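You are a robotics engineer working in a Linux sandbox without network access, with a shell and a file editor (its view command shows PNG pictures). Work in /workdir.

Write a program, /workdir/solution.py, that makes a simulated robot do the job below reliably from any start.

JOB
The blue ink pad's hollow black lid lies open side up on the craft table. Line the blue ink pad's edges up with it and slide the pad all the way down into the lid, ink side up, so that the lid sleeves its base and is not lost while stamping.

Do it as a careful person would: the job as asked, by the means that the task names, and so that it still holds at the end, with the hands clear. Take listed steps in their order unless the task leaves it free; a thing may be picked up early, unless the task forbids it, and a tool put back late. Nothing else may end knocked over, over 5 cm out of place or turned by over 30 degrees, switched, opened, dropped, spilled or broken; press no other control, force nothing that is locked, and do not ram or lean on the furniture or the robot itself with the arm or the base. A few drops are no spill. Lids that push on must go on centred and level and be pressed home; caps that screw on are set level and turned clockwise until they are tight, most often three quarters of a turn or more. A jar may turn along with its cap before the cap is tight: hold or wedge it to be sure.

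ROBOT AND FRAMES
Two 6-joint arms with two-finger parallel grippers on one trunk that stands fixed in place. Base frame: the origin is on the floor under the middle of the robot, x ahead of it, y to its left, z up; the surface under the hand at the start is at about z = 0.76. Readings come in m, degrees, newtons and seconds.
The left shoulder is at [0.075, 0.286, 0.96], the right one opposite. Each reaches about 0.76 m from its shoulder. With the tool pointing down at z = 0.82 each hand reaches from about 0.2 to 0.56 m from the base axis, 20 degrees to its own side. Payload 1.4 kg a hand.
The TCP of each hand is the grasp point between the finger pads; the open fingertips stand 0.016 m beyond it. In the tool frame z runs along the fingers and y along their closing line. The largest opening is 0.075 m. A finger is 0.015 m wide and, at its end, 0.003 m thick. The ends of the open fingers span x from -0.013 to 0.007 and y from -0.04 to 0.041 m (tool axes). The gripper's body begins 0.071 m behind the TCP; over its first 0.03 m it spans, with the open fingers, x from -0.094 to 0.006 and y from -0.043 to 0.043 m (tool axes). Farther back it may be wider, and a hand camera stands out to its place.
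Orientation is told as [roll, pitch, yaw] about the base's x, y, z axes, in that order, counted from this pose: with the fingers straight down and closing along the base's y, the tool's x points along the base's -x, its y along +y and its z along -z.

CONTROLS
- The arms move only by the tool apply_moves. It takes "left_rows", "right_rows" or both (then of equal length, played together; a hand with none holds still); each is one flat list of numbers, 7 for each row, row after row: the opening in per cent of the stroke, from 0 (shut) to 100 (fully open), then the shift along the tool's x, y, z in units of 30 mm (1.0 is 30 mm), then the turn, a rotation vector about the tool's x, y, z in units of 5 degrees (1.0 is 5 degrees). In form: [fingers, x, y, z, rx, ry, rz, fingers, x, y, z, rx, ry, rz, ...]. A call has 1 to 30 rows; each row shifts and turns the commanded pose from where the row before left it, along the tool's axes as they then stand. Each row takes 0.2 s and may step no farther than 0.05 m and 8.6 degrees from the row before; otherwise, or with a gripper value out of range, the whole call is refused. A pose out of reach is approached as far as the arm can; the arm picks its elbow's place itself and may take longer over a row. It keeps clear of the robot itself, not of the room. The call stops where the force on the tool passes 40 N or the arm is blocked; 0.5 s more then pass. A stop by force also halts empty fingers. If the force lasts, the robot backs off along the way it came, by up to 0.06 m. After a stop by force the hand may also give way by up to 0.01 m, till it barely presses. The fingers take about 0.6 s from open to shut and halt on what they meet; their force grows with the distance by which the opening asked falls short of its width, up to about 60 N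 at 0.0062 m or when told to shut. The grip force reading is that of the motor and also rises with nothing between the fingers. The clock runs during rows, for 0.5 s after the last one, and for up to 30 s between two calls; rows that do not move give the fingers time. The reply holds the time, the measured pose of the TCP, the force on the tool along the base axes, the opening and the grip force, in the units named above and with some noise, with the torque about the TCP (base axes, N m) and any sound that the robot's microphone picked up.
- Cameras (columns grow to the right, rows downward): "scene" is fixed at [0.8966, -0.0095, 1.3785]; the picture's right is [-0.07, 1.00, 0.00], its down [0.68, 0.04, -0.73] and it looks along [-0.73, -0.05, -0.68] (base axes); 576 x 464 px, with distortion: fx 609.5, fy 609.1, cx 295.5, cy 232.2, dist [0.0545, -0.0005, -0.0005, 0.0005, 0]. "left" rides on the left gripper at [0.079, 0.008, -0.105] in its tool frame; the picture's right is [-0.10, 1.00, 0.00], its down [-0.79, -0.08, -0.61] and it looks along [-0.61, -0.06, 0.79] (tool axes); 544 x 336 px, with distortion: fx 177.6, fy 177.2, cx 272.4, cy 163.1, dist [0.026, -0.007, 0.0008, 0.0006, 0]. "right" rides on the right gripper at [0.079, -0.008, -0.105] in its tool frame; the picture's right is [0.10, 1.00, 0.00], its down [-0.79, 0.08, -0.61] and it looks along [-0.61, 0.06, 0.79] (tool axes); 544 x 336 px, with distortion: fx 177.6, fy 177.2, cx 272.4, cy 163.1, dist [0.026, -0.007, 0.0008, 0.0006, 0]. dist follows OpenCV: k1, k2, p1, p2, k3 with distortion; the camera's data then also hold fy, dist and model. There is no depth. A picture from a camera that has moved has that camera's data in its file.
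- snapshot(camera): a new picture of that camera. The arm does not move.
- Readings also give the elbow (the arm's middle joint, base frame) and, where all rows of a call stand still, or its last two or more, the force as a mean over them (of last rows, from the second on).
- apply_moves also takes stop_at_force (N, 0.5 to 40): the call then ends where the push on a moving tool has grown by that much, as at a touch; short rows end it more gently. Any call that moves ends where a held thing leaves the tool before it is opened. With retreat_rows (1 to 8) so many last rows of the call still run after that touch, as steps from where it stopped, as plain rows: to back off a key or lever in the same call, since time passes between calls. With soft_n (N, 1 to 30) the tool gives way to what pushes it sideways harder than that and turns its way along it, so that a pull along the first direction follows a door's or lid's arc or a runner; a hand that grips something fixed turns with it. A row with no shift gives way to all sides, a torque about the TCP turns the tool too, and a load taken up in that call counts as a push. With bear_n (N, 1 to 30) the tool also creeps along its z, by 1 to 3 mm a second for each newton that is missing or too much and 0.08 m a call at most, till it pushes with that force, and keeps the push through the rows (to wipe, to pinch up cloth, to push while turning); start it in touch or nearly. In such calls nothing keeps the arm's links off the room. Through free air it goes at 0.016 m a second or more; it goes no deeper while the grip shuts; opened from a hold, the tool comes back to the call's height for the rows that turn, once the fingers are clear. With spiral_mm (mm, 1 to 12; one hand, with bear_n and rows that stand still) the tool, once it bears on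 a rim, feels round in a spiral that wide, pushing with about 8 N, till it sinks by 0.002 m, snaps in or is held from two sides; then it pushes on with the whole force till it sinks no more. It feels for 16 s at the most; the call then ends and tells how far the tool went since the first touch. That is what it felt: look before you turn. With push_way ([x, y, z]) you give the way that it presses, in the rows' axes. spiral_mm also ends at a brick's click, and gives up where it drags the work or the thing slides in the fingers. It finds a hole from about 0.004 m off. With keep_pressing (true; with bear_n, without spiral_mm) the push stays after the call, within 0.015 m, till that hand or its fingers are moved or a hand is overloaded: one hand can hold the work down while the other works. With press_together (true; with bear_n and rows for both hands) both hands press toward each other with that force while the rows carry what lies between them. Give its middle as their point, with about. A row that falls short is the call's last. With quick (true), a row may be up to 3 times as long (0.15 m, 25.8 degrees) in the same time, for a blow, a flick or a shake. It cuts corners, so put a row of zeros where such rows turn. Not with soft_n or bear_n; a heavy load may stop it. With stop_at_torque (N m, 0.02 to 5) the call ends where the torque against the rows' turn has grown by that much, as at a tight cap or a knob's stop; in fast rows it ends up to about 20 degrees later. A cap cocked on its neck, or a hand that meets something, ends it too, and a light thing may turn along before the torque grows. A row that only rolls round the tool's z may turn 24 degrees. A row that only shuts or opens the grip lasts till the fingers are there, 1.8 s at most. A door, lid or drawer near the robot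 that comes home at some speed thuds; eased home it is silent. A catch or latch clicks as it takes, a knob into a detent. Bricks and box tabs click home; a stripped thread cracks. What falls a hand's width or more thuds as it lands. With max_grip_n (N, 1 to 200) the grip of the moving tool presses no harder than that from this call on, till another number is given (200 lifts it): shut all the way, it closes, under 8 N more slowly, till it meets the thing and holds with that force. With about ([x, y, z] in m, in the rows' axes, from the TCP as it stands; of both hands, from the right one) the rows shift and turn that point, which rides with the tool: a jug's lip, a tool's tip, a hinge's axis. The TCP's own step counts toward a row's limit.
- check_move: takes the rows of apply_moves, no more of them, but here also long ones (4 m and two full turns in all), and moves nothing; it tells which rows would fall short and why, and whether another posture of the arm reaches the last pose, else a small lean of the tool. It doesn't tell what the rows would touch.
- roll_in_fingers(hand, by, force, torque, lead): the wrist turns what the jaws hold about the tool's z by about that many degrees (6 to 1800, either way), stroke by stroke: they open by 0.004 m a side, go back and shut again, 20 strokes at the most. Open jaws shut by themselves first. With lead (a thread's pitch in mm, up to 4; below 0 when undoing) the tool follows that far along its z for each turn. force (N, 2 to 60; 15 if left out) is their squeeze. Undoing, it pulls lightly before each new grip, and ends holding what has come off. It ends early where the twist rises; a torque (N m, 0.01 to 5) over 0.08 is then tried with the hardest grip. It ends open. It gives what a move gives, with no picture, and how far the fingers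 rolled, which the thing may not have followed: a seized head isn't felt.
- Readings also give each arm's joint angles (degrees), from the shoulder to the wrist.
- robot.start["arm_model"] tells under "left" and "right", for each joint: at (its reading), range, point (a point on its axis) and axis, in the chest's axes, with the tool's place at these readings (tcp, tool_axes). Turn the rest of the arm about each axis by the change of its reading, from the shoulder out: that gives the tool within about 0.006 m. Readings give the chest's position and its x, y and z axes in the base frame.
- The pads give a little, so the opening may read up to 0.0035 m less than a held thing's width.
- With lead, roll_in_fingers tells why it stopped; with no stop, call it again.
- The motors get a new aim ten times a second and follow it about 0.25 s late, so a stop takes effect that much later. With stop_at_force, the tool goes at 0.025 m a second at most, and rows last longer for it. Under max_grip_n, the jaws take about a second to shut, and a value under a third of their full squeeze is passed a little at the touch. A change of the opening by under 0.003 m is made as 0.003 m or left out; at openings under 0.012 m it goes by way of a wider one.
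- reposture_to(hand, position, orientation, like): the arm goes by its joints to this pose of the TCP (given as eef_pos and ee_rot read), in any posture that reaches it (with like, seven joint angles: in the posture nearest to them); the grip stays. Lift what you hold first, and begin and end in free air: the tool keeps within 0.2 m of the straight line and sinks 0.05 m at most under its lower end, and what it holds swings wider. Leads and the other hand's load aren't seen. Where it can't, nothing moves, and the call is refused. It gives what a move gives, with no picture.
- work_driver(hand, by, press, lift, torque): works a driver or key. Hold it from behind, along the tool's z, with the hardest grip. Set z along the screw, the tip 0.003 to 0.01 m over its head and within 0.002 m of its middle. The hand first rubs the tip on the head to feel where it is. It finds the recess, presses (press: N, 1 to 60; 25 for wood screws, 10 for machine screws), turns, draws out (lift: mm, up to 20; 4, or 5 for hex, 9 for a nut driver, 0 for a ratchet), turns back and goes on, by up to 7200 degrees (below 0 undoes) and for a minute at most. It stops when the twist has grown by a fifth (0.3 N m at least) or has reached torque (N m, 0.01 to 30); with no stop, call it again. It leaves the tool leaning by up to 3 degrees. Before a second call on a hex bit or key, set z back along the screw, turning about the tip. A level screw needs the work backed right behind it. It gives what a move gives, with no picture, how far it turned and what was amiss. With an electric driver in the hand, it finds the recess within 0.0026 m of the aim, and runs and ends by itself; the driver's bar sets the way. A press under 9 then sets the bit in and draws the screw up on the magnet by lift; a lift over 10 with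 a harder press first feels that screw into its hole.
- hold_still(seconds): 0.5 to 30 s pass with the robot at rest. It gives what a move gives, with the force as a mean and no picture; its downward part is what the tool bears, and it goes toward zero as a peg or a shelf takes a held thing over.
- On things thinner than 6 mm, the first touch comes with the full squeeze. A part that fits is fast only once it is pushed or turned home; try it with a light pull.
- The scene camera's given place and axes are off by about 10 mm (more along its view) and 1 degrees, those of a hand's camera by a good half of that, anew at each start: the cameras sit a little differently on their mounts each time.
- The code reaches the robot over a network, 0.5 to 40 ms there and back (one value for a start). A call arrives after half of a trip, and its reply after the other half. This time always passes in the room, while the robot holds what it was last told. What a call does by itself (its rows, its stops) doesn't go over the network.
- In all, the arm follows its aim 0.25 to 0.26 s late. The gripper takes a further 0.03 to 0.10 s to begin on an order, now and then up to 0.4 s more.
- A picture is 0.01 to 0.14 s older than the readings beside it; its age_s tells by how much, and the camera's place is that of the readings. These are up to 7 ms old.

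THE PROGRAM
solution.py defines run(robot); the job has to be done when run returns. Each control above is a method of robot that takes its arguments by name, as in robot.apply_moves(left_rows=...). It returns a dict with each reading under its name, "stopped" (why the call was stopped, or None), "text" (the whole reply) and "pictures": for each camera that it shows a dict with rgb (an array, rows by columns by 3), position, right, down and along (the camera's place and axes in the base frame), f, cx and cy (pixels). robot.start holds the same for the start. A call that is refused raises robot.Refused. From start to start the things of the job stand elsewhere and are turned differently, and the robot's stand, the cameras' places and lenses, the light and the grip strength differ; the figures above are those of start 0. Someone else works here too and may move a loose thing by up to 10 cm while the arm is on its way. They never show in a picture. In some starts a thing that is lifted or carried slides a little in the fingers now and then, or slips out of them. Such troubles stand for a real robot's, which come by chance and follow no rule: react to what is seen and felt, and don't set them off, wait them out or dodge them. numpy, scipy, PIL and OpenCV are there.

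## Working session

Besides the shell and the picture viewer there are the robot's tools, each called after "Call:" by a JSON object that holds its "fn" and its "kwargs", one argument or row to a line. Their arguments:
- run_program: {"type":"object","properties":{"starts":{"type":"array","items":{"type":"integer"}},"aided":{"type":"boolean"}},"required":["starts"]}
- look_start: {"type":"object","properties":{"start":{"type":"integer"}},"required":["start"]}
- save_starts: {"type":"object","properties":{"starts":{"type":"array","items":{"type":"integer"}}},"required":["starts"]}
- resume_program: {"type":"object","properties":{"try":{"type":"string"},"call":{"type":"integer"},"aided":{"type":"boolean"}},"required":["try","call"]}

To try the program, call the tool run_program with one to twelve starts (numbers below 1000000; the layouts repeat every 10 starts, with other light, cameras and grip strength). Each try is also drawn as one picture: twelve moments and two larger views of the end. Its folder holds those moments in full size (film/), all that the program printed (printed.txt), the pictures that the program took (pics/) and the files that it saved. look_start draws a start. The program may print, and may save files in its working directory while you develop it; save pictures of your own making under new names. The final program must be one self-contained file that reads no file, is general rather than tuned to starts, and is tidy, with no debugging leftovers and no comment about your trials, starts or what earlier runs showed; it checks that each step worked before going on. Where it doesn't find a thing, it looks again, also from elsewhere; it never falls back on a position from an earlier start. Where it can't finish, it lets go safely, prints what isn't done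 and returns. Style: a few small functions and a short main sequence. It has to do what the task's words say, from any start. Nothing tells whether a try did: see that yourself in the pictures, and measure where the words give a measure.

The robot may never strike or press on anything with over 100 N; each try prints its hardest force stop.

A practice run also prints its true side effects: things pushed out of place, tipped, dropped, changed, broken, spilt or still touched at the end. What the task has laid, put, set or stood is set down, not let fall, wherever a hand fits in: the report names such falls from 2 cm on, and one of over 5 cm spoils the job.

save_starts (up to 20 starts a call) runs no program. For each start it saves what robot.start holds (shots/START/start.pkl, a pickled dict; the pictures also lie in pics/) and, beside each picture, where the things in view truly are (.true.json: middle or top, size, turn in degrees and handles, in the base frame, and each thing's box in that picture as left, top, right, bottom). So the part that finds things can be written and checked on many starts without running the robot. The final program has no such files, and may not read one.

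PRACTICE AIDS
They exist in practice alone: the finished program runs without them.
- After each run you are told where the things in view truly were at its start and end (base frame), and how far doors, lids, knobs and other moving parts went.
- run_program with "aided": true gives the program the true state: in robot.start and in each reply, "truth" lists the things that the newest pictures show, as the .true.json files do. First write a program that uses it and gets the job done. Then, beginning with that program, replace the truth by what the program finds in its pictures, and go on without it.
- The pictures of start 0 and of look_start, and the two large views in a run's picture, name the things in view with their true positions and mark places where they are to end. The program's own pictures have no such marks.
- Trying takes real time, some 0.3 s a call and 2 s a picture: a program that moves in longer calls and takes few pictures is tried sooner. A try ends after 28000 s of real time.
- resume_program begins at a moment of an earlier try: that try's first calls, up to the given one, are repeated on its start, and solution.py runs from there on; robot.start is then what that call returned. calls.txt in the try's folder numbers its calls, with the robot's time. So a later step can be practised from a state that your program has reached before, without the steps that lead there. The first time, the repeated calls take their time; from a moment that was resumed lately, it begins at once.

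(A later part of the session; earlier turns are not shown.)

View /workdir/dev/slips21121.png

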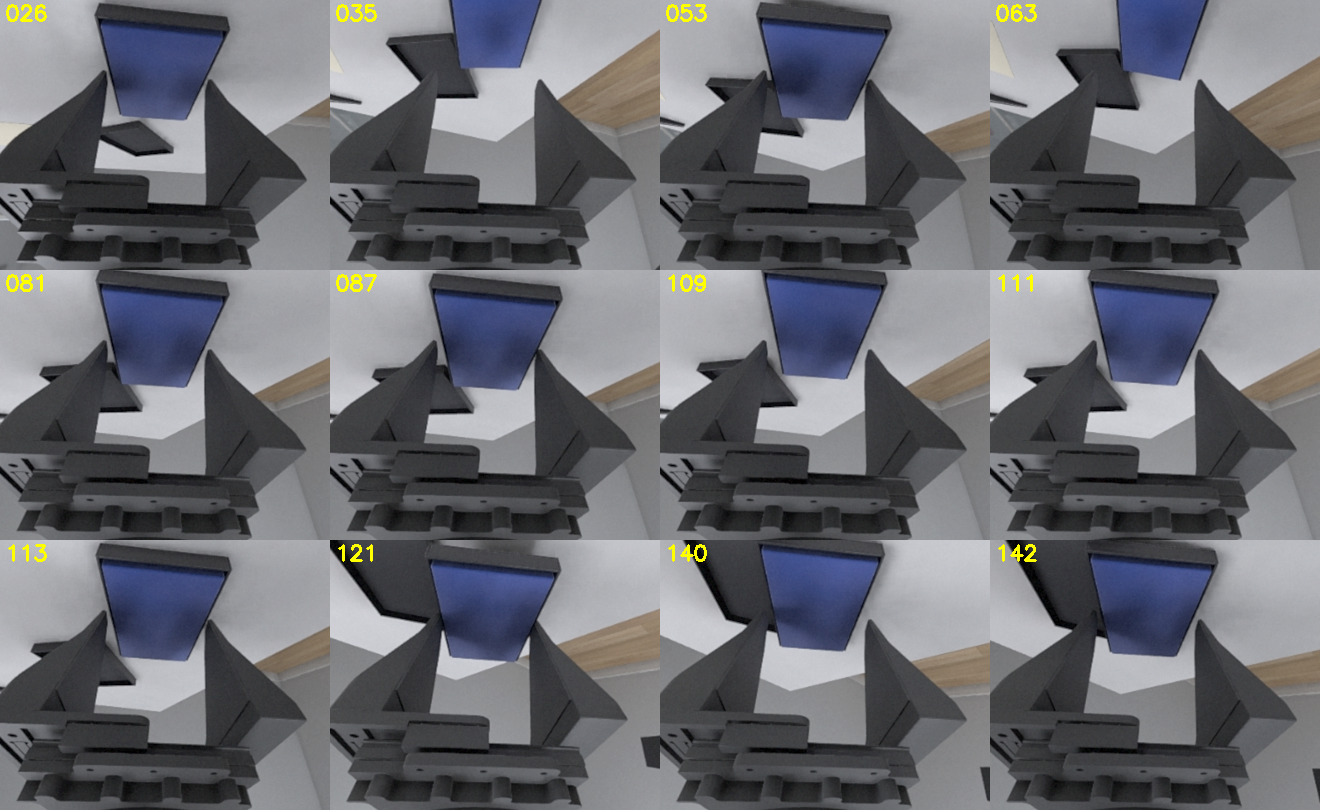

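Call:
{"fn": "run_program", "kwargs": {
  "starts": [31001,42111,53220,64332,75443,86554,97665,108776,119887,130998,142009,153119],
  "aided": false
}}

```text
start 31001: the program ran to its end; ended at 123 s after 127 calls; force stops 0; side effects: none; picture: runs/041_start31001/film.png
truly, at the start (base frame, m): ink pad middle [0.445, -0.148, 0.767], turned -135.0 degrees; ink pad lid middle [0.566, -0.057, 0.765], turned -105.0 degrees; fine paint brush middle [0.527, -0.423, 0.763], turned -41.0 degrees; thin paint brush middle [0.535, -0.443, 0.764], turned -38.0 degrees; medium paint brush middle [0.555, -0.436, 0.765], turned -45.0 degrees; thick paint brush middle [0.529, -0.463, 0.766], turned -30.0 degrees; narrow brush towel middle [0.558, -0.448, 0.76], its own corners [[0.503, -0.34, 0.76], [0.448, -0.397, 0.76], [0.613, -0.556, 0.762], [0.668, -0.498, 0.761]], 100% lying open; practice card middle [0.636, -0.297, 0.76], turned -131.0 degrees; bottom-edge tape strip middle [0.396, -0.565, 0.764], turned -121.0 degrees; left-edge tape strip middle [0.484, -0.556, 0.764], turned 149.0 degrees; white wax crayon middle [0.453, -0.588, 0.768], turned 48.0 degrees; watercolour card middle [0.455, -0.602, 0.764], turned -121.0 degrees; small craft mat middle [0.456, -0.603, 0.762], turned -121.0 degrees; large craft mat middle [0.446, -0.605, 0.761], turned -133.0 degrees; flat greeting card middle [0.721, -0.184, 0.76], turned -138.0 degrees; right-edge tape strip middle [0.427, -0.649, 0.764], turned 149.0 degrees
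truly, at the end (base frame, m): ink pad middle [0.564, -0.057, 0.768], turned -106.0 degrees; ink pad lid middle [0.564, -0.057, 0.765], turned -106.0 degrees; bottom-edge tape strip middle [0.396, -0.565, 0.764], turned -121.0 degrees; fine paint brush middle [0.527, -0.423, 0.763], turned -41.0 degrees; white wax crayon middle [0.453, -0.588, 0.768], turned 48.0 degrees; left-edge tape strip middle [0.484, -0.556, 0.764], turned 149.0 degrees; thin paint brush middle [0.535, -0.443, 0.764], turned -38.0 degrees; thick paint brush middle [0.529, -0.463, 0.766], turned -30.0 degrees; large craft mat middle [0.446, -0.605, 0.761], turned -133.0 degrees; mixing flap middle [0.21, -0.664, 0.771], turned to 180.0 degrees (shut 0.0, open 180.0); watercolour card middle [0.455, -0.602, 0.764], turned -121.0 degrees; small craft mat middle [0.456, -0.603, 0.762], turned -121.0 degrees; crimson paint pan middle [0.276, -0.676, 0.766], turned -146.0 degrees; medium paint brush middle [0.555, -0.436, 0.765], turned -45.0 degrees; narrow brush towel middle [0.558, -0.448, 0.76], its own corners [[0.503, -0.34, 0.76], [0.448, -0.397, 0.76], [0.613, -0.556, 0.762], [0.668, -0.498, 0.761]], 100% lying open; dark violet paint pan middle [0.258, -0.688, 0.766], turned -146.0 degrees
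truly, parts that move: mixing flap turns from 0 (shut) to 180 (open) degrees: 180 at the start, 180 to 180 on the way, 180 at the end
Starting over: the pad slipped in the fingers.
Starting over: the pad slipped in the fingers.
The pad is seated in its lid.

start 42111: the program ran to its end; ended at 85 s after 85 calls; force stops 0; side effects: none; picture: runs/041_start42111/film.png
truly, at the start (base frame, m): ink pad middle [0.445, -0.148, 0.767], turned -135.0 degrees; ink pad lid middle [0.566, -0.057, 0.765], turned -105.0 degrees; fine paint brush middle [0.527, -0.423, 0.763], turned -41.0 degrees; thin paint brush middle [0.535, -0.443, 0.764], turned -38.0 degrees; medium paint brush middle [0.555, -0.436, 0.765], turned -45.0 degrees; practice card middle [0.636, -0.297, 0.76], turned -131.0 degrees; thick paint brush middle [0.529, -0.463, 0.766], turned -30.0 degrees; narrow brush towel middle [0.558, -0.448, 0.76], its own corners [[0.503, -0.34, 0.76], [0.448, -0.397, 0.76], [0.613, -0.556, 0.762], [0.668, -0.498, 0.761]], 100% lying open; bottom-edge tape strip middle [0.396, -0.565, 0.764], turned -121.0 degrees; left-edge tape strip middle [0.484, -0.556, 0.764], turned 149.0 degrees; white wax crayon middle [0.453, -0.588, 0.768], turned 48.0 degrees
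truly, at the end (base frame, m): ink pad middle [0.559, -0.06, 0.768], turned -105.0 degrees; ink pad lid middle [0.56, -0.059, 0.765], turned -105.0 degrees; bottom-edge tape strip middle [0.396, -0.565, 0.764], turned -121.0 degrees; fine paint brush middle [0.527, -0.423, 0.763], turned -41.0 degrees; white wax crayon middle [0.453, -0.588, 0.768], turned 48.0 degrees; left-edge tape strip middle [0.484, -0.556, 0.764], turned 149.0 degrees; thin paint brush middle [0.535, -0.443, 0.764], turned -38.0 degrees; thick paint brush middle [0.529, -0.463, 0.766], turned -30.0 degrees; large craft mat middle [0.446, -0.605, 0.761], turned -133.0 degrees; watercolour card middle [0.455, -0.602, 0.764], turned -121.0 degrees; mixing flap middle [0.21, -0.664, 0.771], turned to 180.0 degrees (shut 0.0, open 180.0); small craft mat middle [0.456, -0.603, 0.762], turned -121.0 degrees; medium paint brush middle [0.555, -0.436, 0.765], turned -45.0 degrees; crimson paint pan middle [0.276, -0.676, 0.766], turned -146.0 degrees; narrow brush towel middle [0.558, -0.448, 0.76], its own corners [[0.503, -0.34, 0.76], [0.448, -0.397, 0.76], [0.613, -0.556, 0.762], [0.668, -0.498, 0.761]], 100% lying open; dark violet paint pan middle [0.258, -0.688, 0.766], turned -146.0 degrees
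truly, parts that move: mixing flap turns from 0 (shut) to 180 (open) degrees: 180 at the start, 180 to 180 on the way, 180 at the end
Starting over: the pad is not where it was.
Starting over: the right arm was stopped: stopped in row 3 (right hand): the held thing left the tool; the commanded pose is now the measured one.
The pad is seated in its lid.

start 53220: the program ran to its end; ended at 136 s after 114 calls; force stops 0; side effects: none; picture: runs/041_start53220/film.png
truly, at the start (base frame, m): ink pad middle [0.41, -0.113, 0.767], turned -135.0 degrees; ink pad lid middle [0.53, -0.021, 0.765], turned -105.0 degrees; fine paint brush middle [0.492, -0.388, 0.763], turned -41.0 degrees; thin paint brush middle [0.5, -0.408, 0.764], turned -38.0 degrees; medium paint brush middle [0.52, -0.401, 0.765], turned -45.0 degrees; thick paint brush middle [0.494, -0.427, 0.766], turned -30.0 degrees; narrow brush towel middle [0.523, -0.412, 0.76], its own corners [[0.468, -0.304, 0.76], [0.413, -0.362, 0.76], [0.578, -0.52, 0.762], [0.633, -0.463, 0.761]], 100% lying open; practice card middle [0.601, -0.262, 0.76], turned -131.0 degrees; bottom-edge tape strip middle [0.36, -0.53, 0.764], turned -121.0 degrees; left-edge tape strip middle [0.449, -0.521, 0.764], turned 149.0 degrees; white wax crayon middle [0.418, -0.552, 0.768], turned 48.0 degrees; flat greeting card middle [0.686, -0.148, 0.76], turned -138.0 degrees; watercolour card middle [0.419, -0.566, 0.764], turned -121.0 degrees; small craft mat middle [0.421, -0.568, 0.762], turned -121.0 degrees; large craft mat middle [0.41, -0.57, 0.761], turned -133.0 degrees; sketching pencil middle [0.679, -0.424, 0.763], turned -53.0 degrees
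truly, at the end (base frame, m): ink pad middle [0.524, -0.022, 0.768], turned -106.0 degrees; ink pad lid middle [0.525, -0.021, 0.765], turned -106.0 degrees; bottom-edge tape strip middle [0.36, -0.53, 0.764], turned -121.0 degrees; white wax crayon middle [0.418, -0.552, 0.768], turned 48.0 degrees; left-edge tape strip middle [0.449, -0.521, 0.764], turned 149.0 degrees; fine paint brush middle [0.492, -0.388, 0.763], turned -41.0 degrees; large craft mat middle [0.41, -0.57, 0.761], turned -133.0 degrees; watercolour card middle [0.419, -0.566, 0.764], turned -121.0 degrees; small craft mat middle [0.421, -0.568, 0.762], turned -121.0 degrees; thick paint brush middle [0.494, -0.427, 0.766], turned -30.0 degrees; thin paint brush middle [0.5, -0.408, 0.764], turned -38.0 degrees; medium paint brush middle [0.52, -0.401, 0.765], turned -45.0 degrees; right-edge tape strip middle [0.392, -0.614, 0.764], turned 149.0 degrees; crimson paint pan middle [0.24, -0.641, 0.766], turned -146.0 degrees; mixing flap middle [0.174, -0.629, 0.771], turned to 180.0 degrees (shut 0.0, open 180.0); narrow brush towel middle [0.523, -0.412, 0.76], its own corners [[0.468, -0.304, 0.76], [0.413, -0.362, 0.76], [0.578, -0.52, 0.762], [0.633, -0.463, 0.761]], 100% lying open
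truly, parts that move: mixing flap turns from 0 (shut) to 180 (open) degrees: 180 at the start, 180 to 180 on the way, 180 at the end
Starting over: the pad is not where it was.
Starting over: the lid is not to be seen.
The pad is seated in its lid.

start 64332: the program ran to its end; ended at 63 s after 61 calls; force stops 0; side effects: none; picture: runs/041_start64332/film.png
truly, at the start (base frame, m): ink pad middle [0.41, 0.028, 0.767], turned -135.0 degrees; ink pad lid middle [0.53, 0.12, 0.765], turned -105.0 degrees; fine paint brush middle [0.492, -0.246, 0.763], turned -41.0 degrees; thin paint brush middle [0.5, -0.267, 0.764], turned -38.0 degrees; medium paint brush middle [0.52, -0.259, 0.765], turned -45.0 degrees; thick paint brush middle [0.494, -0.286, 0.766], turned -30.0 degrees; narrow brush towel middle [0.523, -0.271, 0.76], its own corners [[0.468, -0.163, 0.76], [0.413, -0.22, 0.76], [0.578, -0.379, 0.762], [0.633, -0.322, 0.761]], 100% lying open; bottom-edge tape strip middle [0.36, -0.388, 0.764], turned -121.0 degrees; practice card middle [0.601, -0.12, 0.76], turned -131.0 degrees; left-edge tape strip middle [0.449, -0.379, 0.764], turned 149.0 degrees; white wax crayon middle [0.418, -0.411, 0.768], turned 48.0 degrees; flat greeting card middle [0.686, -0.007, 0.76], turned -138.0 degrees
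truly, at the end (base frame, m): ink pad middle [0.529, 0.12, 0.768], turned -106.0 degrees; ink pad lid middle [0.529, 0.119, 0.765], turned -106.0 degrees; bottom-edge tape strip middle [0.36, -0.388, 0.764], turned -121.0 degrees; crimson paint pan middle [0.24, -0.499, 0.766], turned -146.0 degrees; dark violet paint pan middle [0.223, -0.511, 0.766], turned -146.0 degrees; mixing flap middle [0.174, -0.487, 0.771], turned to 180.0 degrees (shut 0.0, open 180.0); teal paint pan middle [0.259, -0.529, 0.766], turned -146.0 degrees; white wax crayon middle [0.418, -0.411, 0.768], turned 48.0 degrees; right-edge tape strip middle [0.392, -0.472, 0.764], turned 149.0 degrees; orange pan of yellow paint middle [0.207, -0.522, 0.766], turned -146.0 degrees; large craft mat middle [0.41, -0.428, 0.761], turned -133.0 degrees; ochre paint pan middle [0.242, -0.54, 0.766], turned -146.0 degrees; watercolour card middle [0.419, -0.425, 0.764], turned -121.0 degrees; small craft mat middle [0.421, -0.427, 0.762], turned -121.0 degrees; blue paint pan middle [0.228, -0.55, 0.766], turned -146.0 degrees; watercolour tin middle [0.211, -0.541, 0.766], turned -146.0 degrees
truly, parts that move: mixing flap turns from 0 (shut) to 180 (open) degrees: 180 at the start, 180 to 180 on the way, 180 at the end
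The pad is seated in its lid.

start 75443: the program ran to its end; ended at 73 s after 75 calls; force stops 0; side effects: none; picture: runs/041_start75443/film.png
truly, at the start (base frame, m): ink pad middle [0.41, -0.042, 0.767], turned -135.0 degrees; ink pad lid middle [0.53, 0.05, 0.765], turned -105.0 degrees; fine paint brush middle [0.492, -0.317, 0.763], turned -41.0 degrees; thin paint brush middle [0.5, -0.337, 0.764], turned -38.0 degrees; medium paint brush middle [0.52, -0.33, 0.765], turned -45.0 degrees; thick paint brush middle [0.494, -0.357, 0.766], turned -30.0 degrees; practice card middle [0.601, -0.191, 0.76], turned -131.0 degrees; narrow brush towel middle [0.523, -0.342, 0.76], its own corners [[0.468, -0.234, 0.76], [0.413, -0.291, 0.76], [0.578, -0.45, 0.762], [0.633, -0.392, 0.761]], 100% lying open; bottom-edge tape strip middle [0.36, -0.459, 0.764], turned -121.0 degrees; left-edge tape strip middle [0.449, -0.45, 0.764], turned 149.0 degrees; white wax crayon middle [0.418, -0.482, 0.768], turned 48.0 degrees; flat greeting card middle [0.686, -0.078, 0.76], turned -138.0 degrees; watercolour card middle [0.419, -0.496, 0.764], turned -121.0 degrees; large craft mat middle [0.41, -0.499, 0.761], turned -133.0 degrees; small craft mat middle [0.421, -0.497, 0.762], turned -121.0 degrees
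truly, at the end (base frame, m): ink pad middle [0.529, 0.049, 0.768], turned -105.0 degrees; ink pad lid middle [0.53, 0.05, 0.765], turned -105.0 degrees; bottom-edge tape strip middle [0.36, -0.459, 0.764], turned -121.0 degrees; white wax crayon middle [0.418, -0.482, 0.768], turned 48.0 degrees; large craft mat middle [0.41, -0.499, 0.761], turned -133.0 degrees; crimson paint pan middle [0.24, -0.57, 0.766], turned -146.0 degrees; watercolour card middle [0.419, -0.496, 0.764], turned -121.0 degrees; small craft mat middle [0.421, -0.497, 0.762], turned -121.0 degrees; left-edge tape strip middle [0.449, -0.45, 0.764], turned 149.0 degrees; mixing flap middle [0.175, -0.558, 0.771], turned to 180.0 degrees (shut 0.0, open 180.0); right-edge tape strip middle [0.392, -0.543, 0.764], turned 149.0 degrees; dark violet paint pan middle [0.223, -0.582, 0.766], turned -146.0 degrees; teal paint pan middle [0.259, -0.6, 0.766], turned -146.0 degrees; orange pan of yellow paint middle [0.207, -0.592, 0.766], turned -146.0 degrees; ochre paint pan middle [0.242, -0.611, 0.766], turned -146.0 degrees; pink paint pan middle [0.189, -0.605, 0.766], turned -146.0 degrees
truly, parts that move: mixing flap turns from 0 (shut) to 180 (open) degrees: 180 at the start, 180 to 180 on the way, 180 at the end
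The pad is seated in its lid.

start 86554: the program ran to its end; ended at 63 s after 60 calls; force stops 0; side effects: none; picture: runs/041_start86554/film.png
truly, at the start (base frame, m): ink pad middle [0.41, -0.042, 0.767], turned -135.0 degrees; ink pad lid middle [0.53, 0.05, 0.765], turned -105.0 degrees; fine paint brush middle [0.492, -0.317, 0.763], turned -41.0 degrees; thin paint brush middle [0.5, -0.337, 0.764], turned -38.0 degrees; practice card middle [0.601, -0.191, 0.76], turned -131.0 degrees; medium paint brush middle [0.52, -0.33, 0.765], turned -45.0 degrees; thick paint brush middle [0.494, -0.357, 0.766], turned -30.0 degrees; narrow brush towel middle [0.523, -0.342, 0.76], its own corners [[0.468, -0.234, 0.76], [0.413, -0.291, 0.76], [0.578, -0.45, 0.762], [0.633, -0.392, 0.761]], 100% lying open; bottom-edge tape strip middle [0.36, -0.459, 0.764], turned -121.0 degrees; left-edge tape strip middle [0.449, -0.45, 0.764], turned 149.0 degrees; flat greeting card middle [0.686, -0.078, 0.76], turned -138.0 degrees; white wax crayon middle [0.418, -0.482, 0.768], turned 48.0 degrees; watercolour card middle [0.419, -0.496, 0.764], turned -121.0 degrees; small craft mat middle [0.421, -0.497, 0.762], turned -121.0 degrees; large craft mat middle [0.41, -0.499, 0.761], turned -133.0 degrees
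truly, at the end (base frame, m): ink pad middle [0.527, 0.045, 0.768], turned -105.0 degrees; ink pad lid middle [0.528, 0.046, 0.765], turned -105.0 degrees; bottom-edge tape strip middle [0.36, -0.459, 0.764], turned -121.0 degrees; white wax crayon middle [0.418, -0.482, 0.768], turned 48.0 degrees; large craft mat middle [0.41, -0.499, 0.761], turned -133.0 degrees; watercolour card middle [0.419, -0.496, 0.764], turned -121.0 degrees; crimson paint pan middle [0.24, -0.57, 0.766], turned -146.0 degrees; small craft mat middle [0.421, -0.497, 0.762], turned -121.0 degrees; left-edge tape strip middle [0.449, -0.45, 0.764], turned 149.0 degrees; right-edge tape strip middle [0.392, -0.543, 0.764], turned 149.0 degrees; mixing flap middle [0.175, -0.558, 0.771], turned to 180.0 degrees (shut 0.0, open 180.0); dark violet paint pan middle [0.223, -0.582, 0.766], turned -146.0 degrees; teal paint pan middle [0.259, -0.6, 0.766], turned -146.0 degrees; orange pan of yellow paint middle [0.207, -0.592, 0.766], turned -146.0 degrees; ochre paint pan middle [0.242, -0.611, 0.766], turned -146.0 degrees; thick paint brush middle [0.494, -0.357, 0.766], turned -30.0 degrees
truly, parts that move: mixing flap turns from 0 (shut) to 180 (open) degrees: 180 at the start, 180 to 180 on the way, 180 at the end
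Starting over: the pad is not where it was.
The pad is seated in its lid.

start 97665: the program ran to its end; ended at 111 s after 109 calls; force stops 0; side effects: none; picture: runs/041_start97665/film.png
truly, at the start (base frame, m): ink pad middle [0.375, -0.007, 0.767], turned -135.0 degrees; ink pad lid middle [0.495, 0.085, 0.765], turned -105.0 degrees; bottom-edge tape strip middle [0.325, -0.424, 0.764], turned -121.0 degrees; white wax crayon middle [0.382, -0.446, 0.768], turned 48.0 degrees; right-edge tape strip middle [0.357, -0.508, 0.764], turned 149.0 degrees; crimson paint pan middle [0.205, -0.535, 0.766], turned -146.0 degrees; large craft mat middle [0.375, -0.464, 0.761], turned -133.0 degrees; watercolour card middle [0.384, -0.46, 0.764], turned -121.0 degrees; small craft mat middle [0.385, -0.462, 0.762], turned -121.0 degrees; teal paint pan middle [0.224, -0.564, 0.766], turned -146.0 degrees; dark violet paint pan middle [0.188, -0.546, 0.766], turned -146.0 degrees; ochre paint pan middle [0.207, -0.575, 0.766], turned -146.0 degrees; left-edge tape strip middle [0.414, -0.414, 0.764], turned 149.0 degrees; mixing flap middle [0.139, -0.522, 0.771], turned to 180.0 degrees (shut 0.0, open 180.0); orange pan of yellow paint middle [0.172, -0.557, 0.766], turned -146.0 degrees; blue paint pan middle [0.192, -0.585, 0.766], turned -146.0 degrees
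truly, at the end (base frame, m): ink pad middle [0.491, 0.084, 0.768], turned -105.0 degrees; ink pad lid middle [0.492, 0.084, 0.765], turned -105.0 degrees; bottom-edge tape strip middle [0.325, -0.424, 0.764], turned -121.0 degrees; white wax crayon middle [0.382, -0.446, 0.768], turned 48.0 degrees; large craft mat middle [0.375, -0.464, 0.761], turned -133.0 degrees; watercolour card middle [0.384, -0.46, 0.764], turned -121.0 degrees; small craft mat middle [0.385, -0.462, 0.762], turned -121.0 degrees; right-edge tape strip middle [0.357, -0.508, 0.764], turned 149.0 degrees; left-edge tape strip middle [0.414, -0.414, 0.764], turned 149.0 degrees; crimson paint pan middle [0.205, -0.535, 0.766], turned -146.0 degrees; dark violet paint pan middle [0.188, -0.546, 0.766], turned -146.0 degrees; teal paint pan middle [0.224, -0.564, 0.766], turned -146.0 degrees; mixing flap middle [0.139, -0.522, 0.771], turned to 180.0 degrees (shut 0.0, open 180.0); ochre paint pan middle [0.207, -0.575, 0.766], turned -146.0 degrees; orange pan of yellow paint middle [0.172, -0.557, 0.766], turned -146.0 degrees; top-edge tape strip middle [0.443, -0.496, 0.764], turned -121.0 degrees
truly, parts that move: mixing flap turns from 0 (shut) to 180 (open) degrees: 180 at the start, 180 to 180 on the way, 180 at the end
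Starting over: the pad is not where it was.
Starting over: the pad slipped in the fingers.
The pad is seated in its lid.

start 108776: the program ran to its end; ended at 67 s after 65 calls; force stops 0; side effects: none; picture: runs/041_start108776/film.png
truly, at the start (base frame, m): ink pad middle [0.375, -0.007, 0.767], turned -135.0 degrees; ink pad lid middle [0.495, 0.085, 0.765], turned -105.0 degrees; fine paint brush middle [0.457, -0.282, 0.763], turned -41.0 degrees; practice card middle [0.566, -0.156, 0.76], turned -131.0 degrees; thin paint brush middle [0.465, -0.302, 0.764], turned -38.0 degrees; medium paint brush middle [0.484, -0.295, 0.765], turned -45.0 degrees; thick paint brush middle [0.458, -0.321, 0.766], turned -30.0 degrees; narrow brush towel middle [0.488, -0.306, 0.76], its own corners [[0.433, -0.198, 0.76], [0.378, -0.256, 0.76], [0.543, -0.414, 0.762], [0.598, -0.357, 0.761]], 100% lying open; flat greeting card middle [0.651, -0.042, 0.76], turned -138.0 degrees; bottom-edge tape strip middle [0.325, -0.424, 0.764], turned -121.0 degrees; left-edge tape strip middle [0.414, -0.415, 0.764], turned 149.0 degrees; white wax crayon middle [0.382, -0.446, 0.768], turned 48.0 degrees; watercolour card middle [0.384, -0.46, 0.764], turned -121.0 degrees; small craft mat middle [0.385, -0.462, 0.762], turned -121.0 degrees; large craft mat middle [0.375, -0.464, 0.761], turned -133.0 degrees; sketching pencil middle [0.643, -0.318, 0.763], turned -53.0 degrees
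truly, at the end (base frame, m): ink pad middle [0.494, 0.083, 0.768], turned -106.0 degrees; ink pad lid middle [0.494, 0.084, 0.765], turned -106.0 degrees; bottom-edge tape strip middle [0.325, -0.424, 0.764], turned -121.0 degrees; white wax crayon middle [0.382, -0.446, 0.768], turned 48.0 degrees; large craft mat middle [0.375, -0.464, 0.761], turned -133.0 degrees; watercolour card middle [0.384, -0.46, 0.764], turned -121.0 degrees; small craft mat middle [0.385, -0.462, 0.762], turned -121.0 degrees; right-edge tape strip middle [0.357, -0.508, 0.764], turned 149.0 degrees; left-edge tape strip middle [0.414, -0.415, 0.764], turned 149.0 degrees; crimson paint pan middle [0.205, -0.535, 0.766], turned -146.0 degrees; dark violet paint pan middle [0.188, -0.546, 0.766], turned -146.0 degrees; teal paint pan middle [0.223, -0.564, 0.766], turned -146.0 degrees; mixing flap middle [0.139, -0.523, 0.771], turned to 180.0 degrees (shut 0.0, open 180.0); ochre paint pan middle [0.207, -0.575, 0.766], turned -146.0 degrees; orange pan of yellow paint middle [0.172, -0.557, 0.766], turned -146.0 degrees; top-edge tape strip middle [0.443, -0.496, 0.764], turned -121.0 degrees
truly, parts that move: mixing flap turns from 0 (shut) to 180 (open) degrees: 180 at the start, 180 to 180 on the way, 180 at the end
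Starting over: the pad is not where it was.
The pad is seated in its lid.

start 119887: the program ran to its end; ended at 63 s after 59 calls; force stops 0; side effects: none; picture: runs/041_start119887/film.png
truly, at the start (base frame, m): ink pad middle [0.41, -0.042, 0.767], turned -135.0 degrees; ink pad lid middle [0.53, 0.05, 0.765], turned -105.0 degrees; fine paint brush middle [0.492, -0.317, 0.763], turned -41.0 degrees; thin paint brush middle [0.5, -0.337, 0.764], turned -38.0 degrees; medium paint brush middle [0.52, -0.33, 0.765], turned -45.0 degrees; practice card middle [0.601, -0.191, 0.76], turned -131.0 degrees; thick paint brush middle [0.494, -0.357, 0.766], turned -30.0 degrees; narrow brush towel middle [0.523, -0.342, 0.76], its own corners [[0.468, -0.234, 0.76], [0.413, -0.291, 0.76], [0.578, -0.45, 0.762], [0.633, -0.392, 0.761]], 100% lying open; bottom-edge tape strip middle [0.36, -0.459, 0.764], turned -121.0 degrees; left-edge tape strip middle [0.449, -0.45, 0.764], turned 149.0 degrees; flat greeting card middle [0.686, -0.078, 0.76], turned -138.0 degrees; white wax crayon middle [0.418, -0.482, 0.768], turned 48.0 degrees
truly, at the end (base frame, m): ink pad middle [0.526, 0.046, 0.768], turned -105.0 degrees; ink pad lid middle [0.527, 0.047, 0.765], turned -105.0 degrees; bottom-edge tape strip middle [0.36, -0.459, 0.764], turned -121.0 degrees; white wax crayon middle [0.418, -0.482, 0.768], turned 48.0 degrees; large craft mat middle [0.41, -0.499, 0.761], turned -133.0 degrees; crimson paint pan middle [0.24, -0.57, 0.766], turned -146.0 degrees; watercolour card middle [0.419, -0.496, 0.764], turned -121.0 degrees; small craft mat middle [0.421, -0.497, 0.762], turned -121.0 degrees; left-edge tape strip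 middle [0.449, -0.45, 0.764], turned 149.0 degrees; mixing flap middle [0.175, -0.558, 0.771], turned to 180.0 degrees (shut 0.0, open 180.0); right-edge tape strip middle [0.392, -0.543, 0.764], turned 149.0 degrees; dark violet paint pan middle [0.223, -0.582, 0.766], turned -146.0 degrees; teal paint pan middle [0.259, -0.6, 0.766], turned -146.0 degrees; orange pan of yellow paint middle [0.207, -0.592, 0.766], turned -146.0 degrees; ochre paint pan middle [0.242, -0.611, 0.766], turned -146.0 degrees; pink paint pan middle [0.189, -0.605, 0.766], turned -146.0 degrees
truly, parts that move: mixing flap turns from 0 (shut) to 180 (open) degrees: 180 at the start, 180 to 180 on the way, 180 at the end
Starting over: the pad is not where it was.
The pad is seated in its lid.

start 130998: the program ran to its end; ended at 54 s after 52 calls; force stops 0; side effects: none; picture: runs/041_start130998/film.png
truly, at the start (base frame, m): ink pad middle [0.445, -0.148, 0.767], turned -135.0 degrees; ink pad lid middle [0.566, -0.057, 0.765], turned -105.0 degrees; fine paint brush middle [0.527, -0.423, 0.763], turned -41.0 degrees; thin paint brush middle [0.535, -0.443, 0.764], turned -38.0 degrees; practice card middle [0.636, -0.297, 0.76], turned -131.0 degrees; medium paint brush middle [0.555, -0.436, 0.765], turned -45.0 degrees; thick paint brush middle [0.529, -0.463, 0.766], turned -30.0 degrees; narrow brush towel middle [0.558, -0.448, 0.76], its own corners [[0.503, -0.34, 0.76], [0.448, -0.397, 0.76], [0.613, -0.556, 0.762], [0.668, -0.498, 0.761]], 100% lying open; bottom-edge tape strip middle [0.396, -0.565, 0.764], turned -121.0 degrees; left-edge tape strip middle [0.484, -0.556, 0.764], turned 149.0 degrees; flat greeting card middle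 [0.721, -0.184, 0.76], turned -138.0 degrees; white wax crayon middle [0.453, -0.588, 0.768], turned 48.0 degrees
truly, at the end (base frame, m): ink pad middle [0.564, -0.057, 0.768], turned -104.0 degrees; ink pad lid middle [0.564, -0.056, 0.765], turned -105.0 degrees; bottom-edge tape strip middle [0.396, -0.565, 0.764], turned -121.0 degrees; fine paint brush middle [0.527, -0.423, 0.763], turned -41.0 degrees; white wax crayon middle [0.453, -0.588, 0.768], turned 48.0 degrees; left-edge tape strip middle [0.484, -0.556, 0.764], turned 149.0 degrees; thin paint brush middle [0.535, -0.443, 0.764], turned -38.0 degrees; thick paint brush middle [0.529, -0.463, 0.766], turned -30.0 degrees; large craft mat middle [0.446, -0.605, 0.761], turned -133.0 degrees; watercolour card middle [0.455, -0.602, 0.764], turned -121.0 degrees; mixing flap middle [0.21, -0.664, 0.771], turned to 180.0 degrees (shut 0.0, open 180.0); small craft mat middle [0.456, -0.603, 0.762], turned -121.0 degrees; crimson paint pan middle [0.276, -0.676, 0.766], turned -146.0 degrees; medium paint brush middle [0.555, -0.436, 0.765], turned -45.0 degrees; narrow brush towel middle [0.558, -0.448, 0.76], its own corners [[0.503, -0.34, 0.76], [0.448, -0.397, 0.76], [0.613, -0.556, 0.762], [0.668, -0.498, 0.761]], 100% lying open; dark violet paint pan middle [0.258, -0.688, 0.766], turned -146.0 degrees
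truly, parts that move: mixing flap turns from 0 (shut) to 180 (open) degrees: 180 at the start, 180 to 180 on the way, 180 at the end
The pad is seated in its lid.

start 142009: the program ran to its end; ended at 68 s after 63 calls; force stops 0; side effects: none; picture: runs/041_start142009/film.png
truly, at the start (base frame, m): ink pad middle [0.516, 0.064, 0.767], turned -135.0 degrees; ink pad lid middle [0.636, 0.156, 0.765], turned -105.0 degrees; bottom-edge tape strip middle [0.466, -0.353, 0.764], turned -121.0 degrees; fine paint brush middle [0.598, -0.211, 0.763], turned -41.0 degrees; thin paint brush middle [0.606, -0.231, 0.764], turned -38.0 degrees; thick paint brush middle [0.6, -0.251, 0.766], turned -30.0 degrees; medium paint brush middle [0.626, -0.224, 0.765], turned -45.0 degrees; narrow brush towel middle [0.629, -0.235, 0.76], its own corners [[0.574, -0.127, 0.76], [0.519, -0.185, 0.76], [0.684, -0.343, 0.762], [0.739, -0.286, 0.761]], 100% lying open; left-edge tape strip middle [0.555, -0.344, 0.764], turned 149.0 degrees; white wax crayon middle [0.524, -0.375, 0.768], turned 48.0 degrees; mixing flap middle [0.281, -0.452, 0.771], turned to 180.0 degrees (shut 0.0, open 180.0); large craft mat middle [0.516, -0.393, 0.761], turned -133.0 degrees; watercolour card middle [0.526, -0.389, 0.764], turned -121.0 degrees; small craft mat middle [0.527, -0.391, 0.762], turned -121.0 degrees; crimson paint pan middle [0.346, -0.464, 0.766], turned -146.0 degrees; dark violet paint pan middle [0.329, -0.476, 0.766], turned -146.0 degrees
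truly, at the end (base frame, m): ink pad middle [0.635, 0.159, 0.768], turned -104.0 degrees; ink pad lid middle [0.635, 0.158, 0.765], turned -104.0 degrees; mixing flap middle [0.281, -0.452, 0.771], turned to 180.0 degrees (shut 0.0, open 180.0); dark violet paint pan middle [0.329, -0.476, 0.766], turned -146.0 degrees; crimson paint pan middle [0.346, -0.464, 0.766], turned -146.0 degrees; orange pan of yellow paint middle [0.313, -0.486, 0.766], turned -146.0 degrees; pink paint pan middle [0.295, -0.499, 0.766], turned -146.0 degrees; dark indigo paint pan middle [0.281, -0.508, 0.766], turned -146.0 degrees; watercolour tin middle [0.317, -0.505, 0.766], turned -146.0 degrees; brown paint pan middle [0.268, -0.517, 0.766], turned -146.0 degrees; ochre paint pan middle [0.349, -0.505, 0.766], turned -146.0 degrees; teal paint pan middle [0.365, -0.494, 0.766], turned -146.0 degrees; blue paint pan middle [0.334, -0.515, 0.766], turned -146.0 degrees; olive pan of lemon paint middle [0.319, -0.525, 0.766], turned -146.0 degrees; red paint pan middle [0.305, -0.534, 0.766], turned -146.0 degrees; dark green paint pan middle [0.289, -0.545, 0.766], turned -146.0 degrees
truly, parts that move: mixing flap turns from 0 (shut) to 180 (open) degrees: 180 at the start, 180 to 180 on the way, 180 at the end; watercolour tin lid turns from 0 (shut) to 180 (open) degrees: 180 at the start, 180 to 180 on the way, 180 at the end
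The pad is seated in its lid.

start 153119: the program ran to its end; ended at 90 s after 78 calls; force stops 0; side effects: none; picture: runs/041_start153119/film.png
truly, at the start (base frame, m): ink pad middle [0.516, 0.064, 0.767], turned -135.0 degrees; ink pad lid middle [0.636, 0.156, 0.765], turned -105.0 degrees; fine paint brush middle [0.598, -0.211, 0.763], turned -41.0 degrees; bottom-edge tape strip middle [0.466, -0.353, 0.764], turned -121.0 degrees; thin paint brush middle [0.606, -0.231, 0.764], turned -38.0 degrees; thick paint brush middle [0.6, -0.251, 0.766], turned -30.0 degrees; medium paint brush middle [0.626, -0.224, 0.765], turned -45.0 degrees; narrow brush towel middle [0.629, -0.236, 0.76], its own corners [[0.574, -0.128, 0.76], [0.519, -0.185, 0.76], [0.684, -0.344, 0.762], [0.739, -0.286, 0.761]], 100% lying open; left-edge tape strip middle [0.555, -0.344, 0.764], turned 149.0 degrees; white wax crayon middle [0.524, -0.376, 0.768], turned 48.0 degrees; mixing flap middle [0.28, -0.452, 0.771], turned to 180.0 degrees (shut 0.0, open 180.0); large craft mat middle [0.516, -0.393, 0.761], turned -133.0 degrees; watercolour card middle [0.525, -0.39, 0.764], turned -121.0 degrees; small craft mat middle [0.527, -0.391, 0.762], turned -121.0 degrees; crimson paint pan middle [0.346, -0.464, 0.766], turned -146.0 degrees; practice card middle [0.707, -0.085, 0.76], turned -131.0 degrees
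truly, at the end (base frame, m): ink pad middle [0.635, 0.157, 0.768], turned -104.0 degrees; ink pad lid middle [0.635, 0.157, 0.765], turned -104.0 degrees; mixing flap middle [0.28, -0.452, 0.771], turned to 180.0 degrees (shut 0.0, open 180.0); dark violet paint pan middle [0.329, -0.476, 0.766], turned -146.0 degrees; crimson paint pan middle [0.346, -0.464, 0.766], turned -146.0 degrees; orange pan of yellow paint middle [0.313, -0.486, 0.766], turned -146.0 degrees; pink paint pan middle [0.295, -0.499, 0.766], turned -146.0 degrees; dark indigo paint pan middle [0.281, -0.508, 0.766], turned -146.0 degrees; watercolour tin middle [0.317, -0.505, 0.766], turned -146.0 degrees; brown paint pan middle [0.267, -0.517, 0.766], turned -146.0 degrees; ochre paint pan middle [0.348, -0.505, 0.766], turned -146.0 degrees; teal paint pan middle [0.365, -0.494, 0.766], turned -146.0 degrees; blue paint pan middle [0.334, -0.515, 0.766], turned -146.0 degrees; olive pan of lemon paint middle [0.319, -0.525, 0.766], turned -146.0 degrees; red paint pan middle [0.305, -0.534, 0.766], turned -146.0 degrees; dark green paint pan middle [0.288, -0.545, 0.766], turned -146.0 degrees
truly, parts that move: mixing flap turns from 0 (shut) to 180 (open) degrees: 180 at the start, 180 to 180 on the way, 180 at the end; watercolour tin lid turns from 0 (shut) to 180 (open) degrees: 180 at the start, 180 to 180 on the way, 180 at the end
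Starting over: the pad is not where it was.
The pad is seated in its lid.
```

```bash
cd /workdir && md5sum solution.py runs/040_start20010/solution.py runs/041_start153119/solution.py && python3 - <<'E'
import cv2, numpy as np, glob, os
ims=[]
for d in sorted(glob.glob('runs/040_*')+glob.glob('runs/041_*')):
    ps=sorted(p for p in glob.glob(d+'/pics/*.png') if 'scene' not in p)
    im=cv2.imread(ps[-1])
    im=(255*(im/255.)**0.65).astype(np.uint8)[0:190,165:380]
    cv2.putText(im,d.split('start')[1],(3,182),0,0.5,(0,255,255),1)
    ims.append(im)
while len(ims)%6: ims.append(np.zeros_like(ims[0]))
cv2.imwrite('dev/ends.png',np.vstack([np.hstack(ims[i:i+6]) for i in range(0,len(ims),6)]))
E
grep -c "" runs/04[01]_*/printed.txt; cat runs/04[01]_*/printed.txt | cut -c1-45 | sort | uniq -c
```

```text
72fbee8fad566190277a1f3b8d988dd1  solution.py
72fbee8fad566190277a1f3b8d988dd1  runs/040_start20010/solution.py
72fbee8fad566190277a1f3b8d988dd1  runs/041_start153119/solution.py
runs/040_start20010/printed.txt:2
runs/040_start21121/printed.txt:5
runs/040_start22232/printed.txt:2
runs/040_start23343/printed.txt:2
runs/040_start24454/printed.txt:1
runs/040_start25565/printed.txt:1
runs/040_start26676/printed.txt:1
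runs/040_start27787/printed.txt:2
runs/040_start28898/printed.txt:1
runs/040_start29909/printed.txt:2
runs/041_start108776/printed.txt:2
runs/041_start119887/printed.txt:2
runs/041_start130998/printed.txt:1
runs/041_start142009/printed.txt:1
runs/041_start153119/printed.txt:2
runs/041_start31001/printed.txt:3
runs/041_start42111/printed.txt:3
runs/041_start53220/printed.txt:3
runs/041_start64332/printed.txt:1
runs/041_start75443/printed.txt:1
runs/041_start86554/printed.txt:2
runs/041_start97665/printed.txt:3
      1 Starting over: the lid is not to be seen.
     12 Starting over: the pad is not where it was.
      3 Starting over: the pad slipped in the fingers
      5 Starting over: the right arm was stopped: sto
     22 The pad is seated in its lid.
```

View /workdir/dev/ends.png

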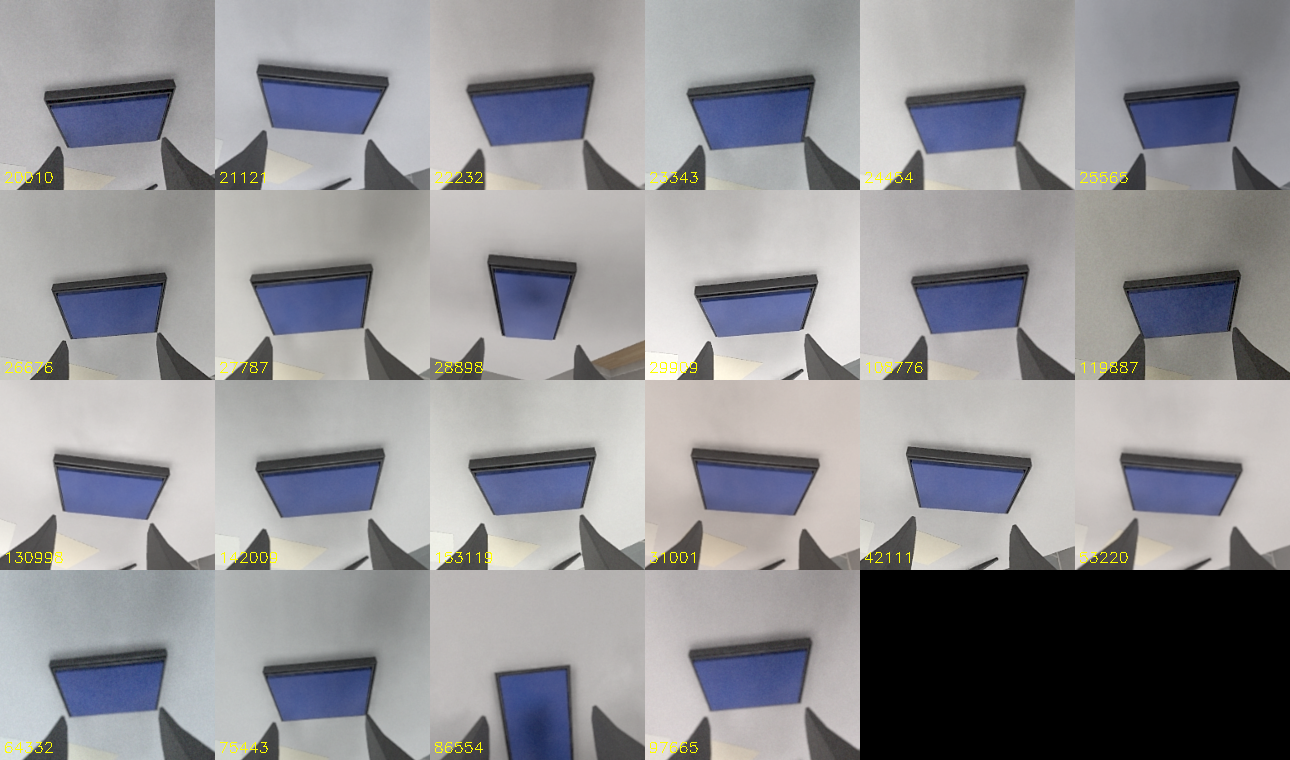

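View /workdir/runs/041_start53220/film.png

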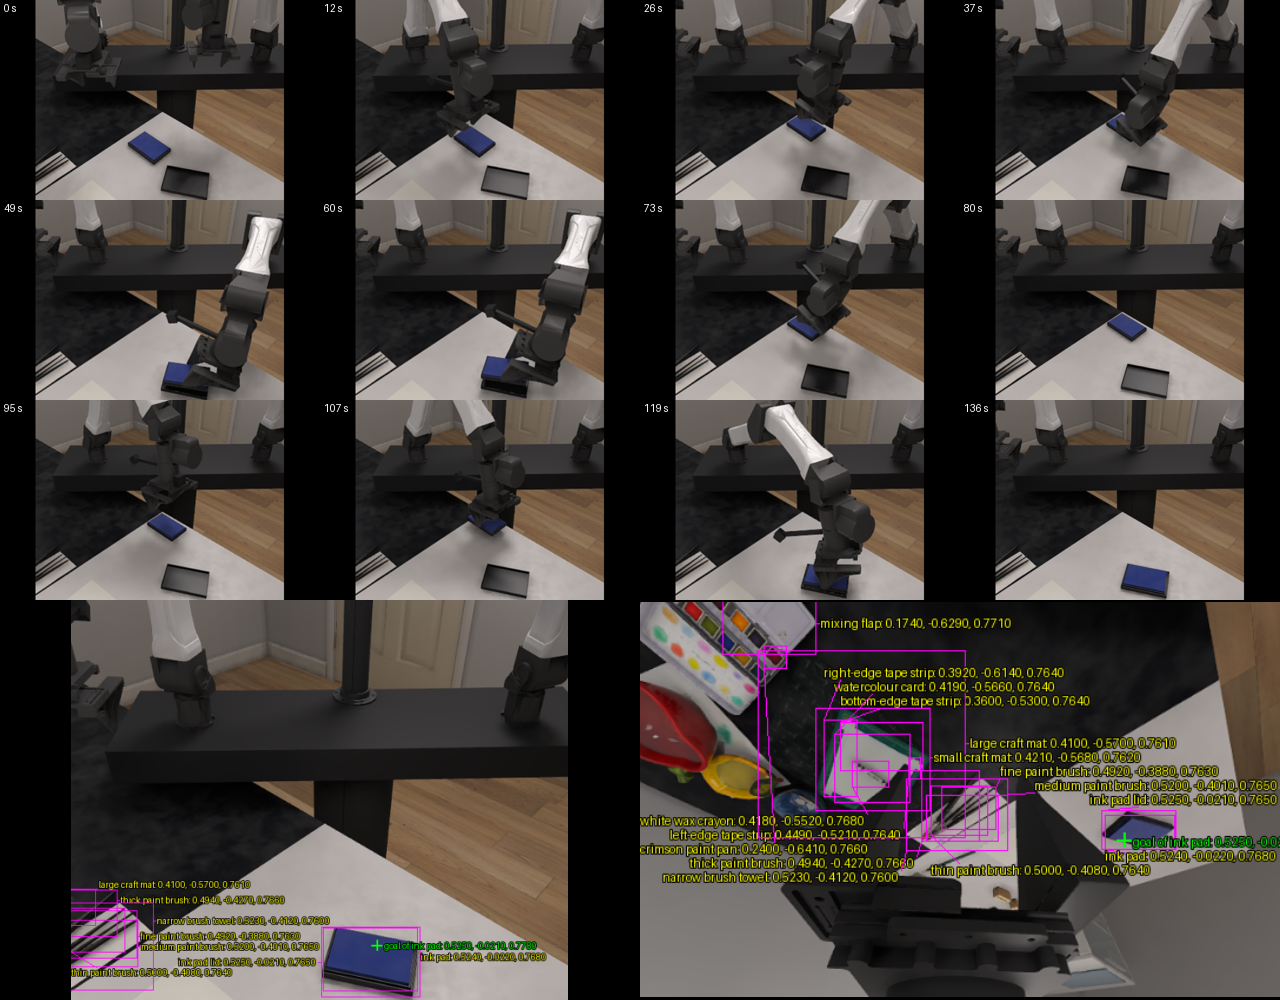

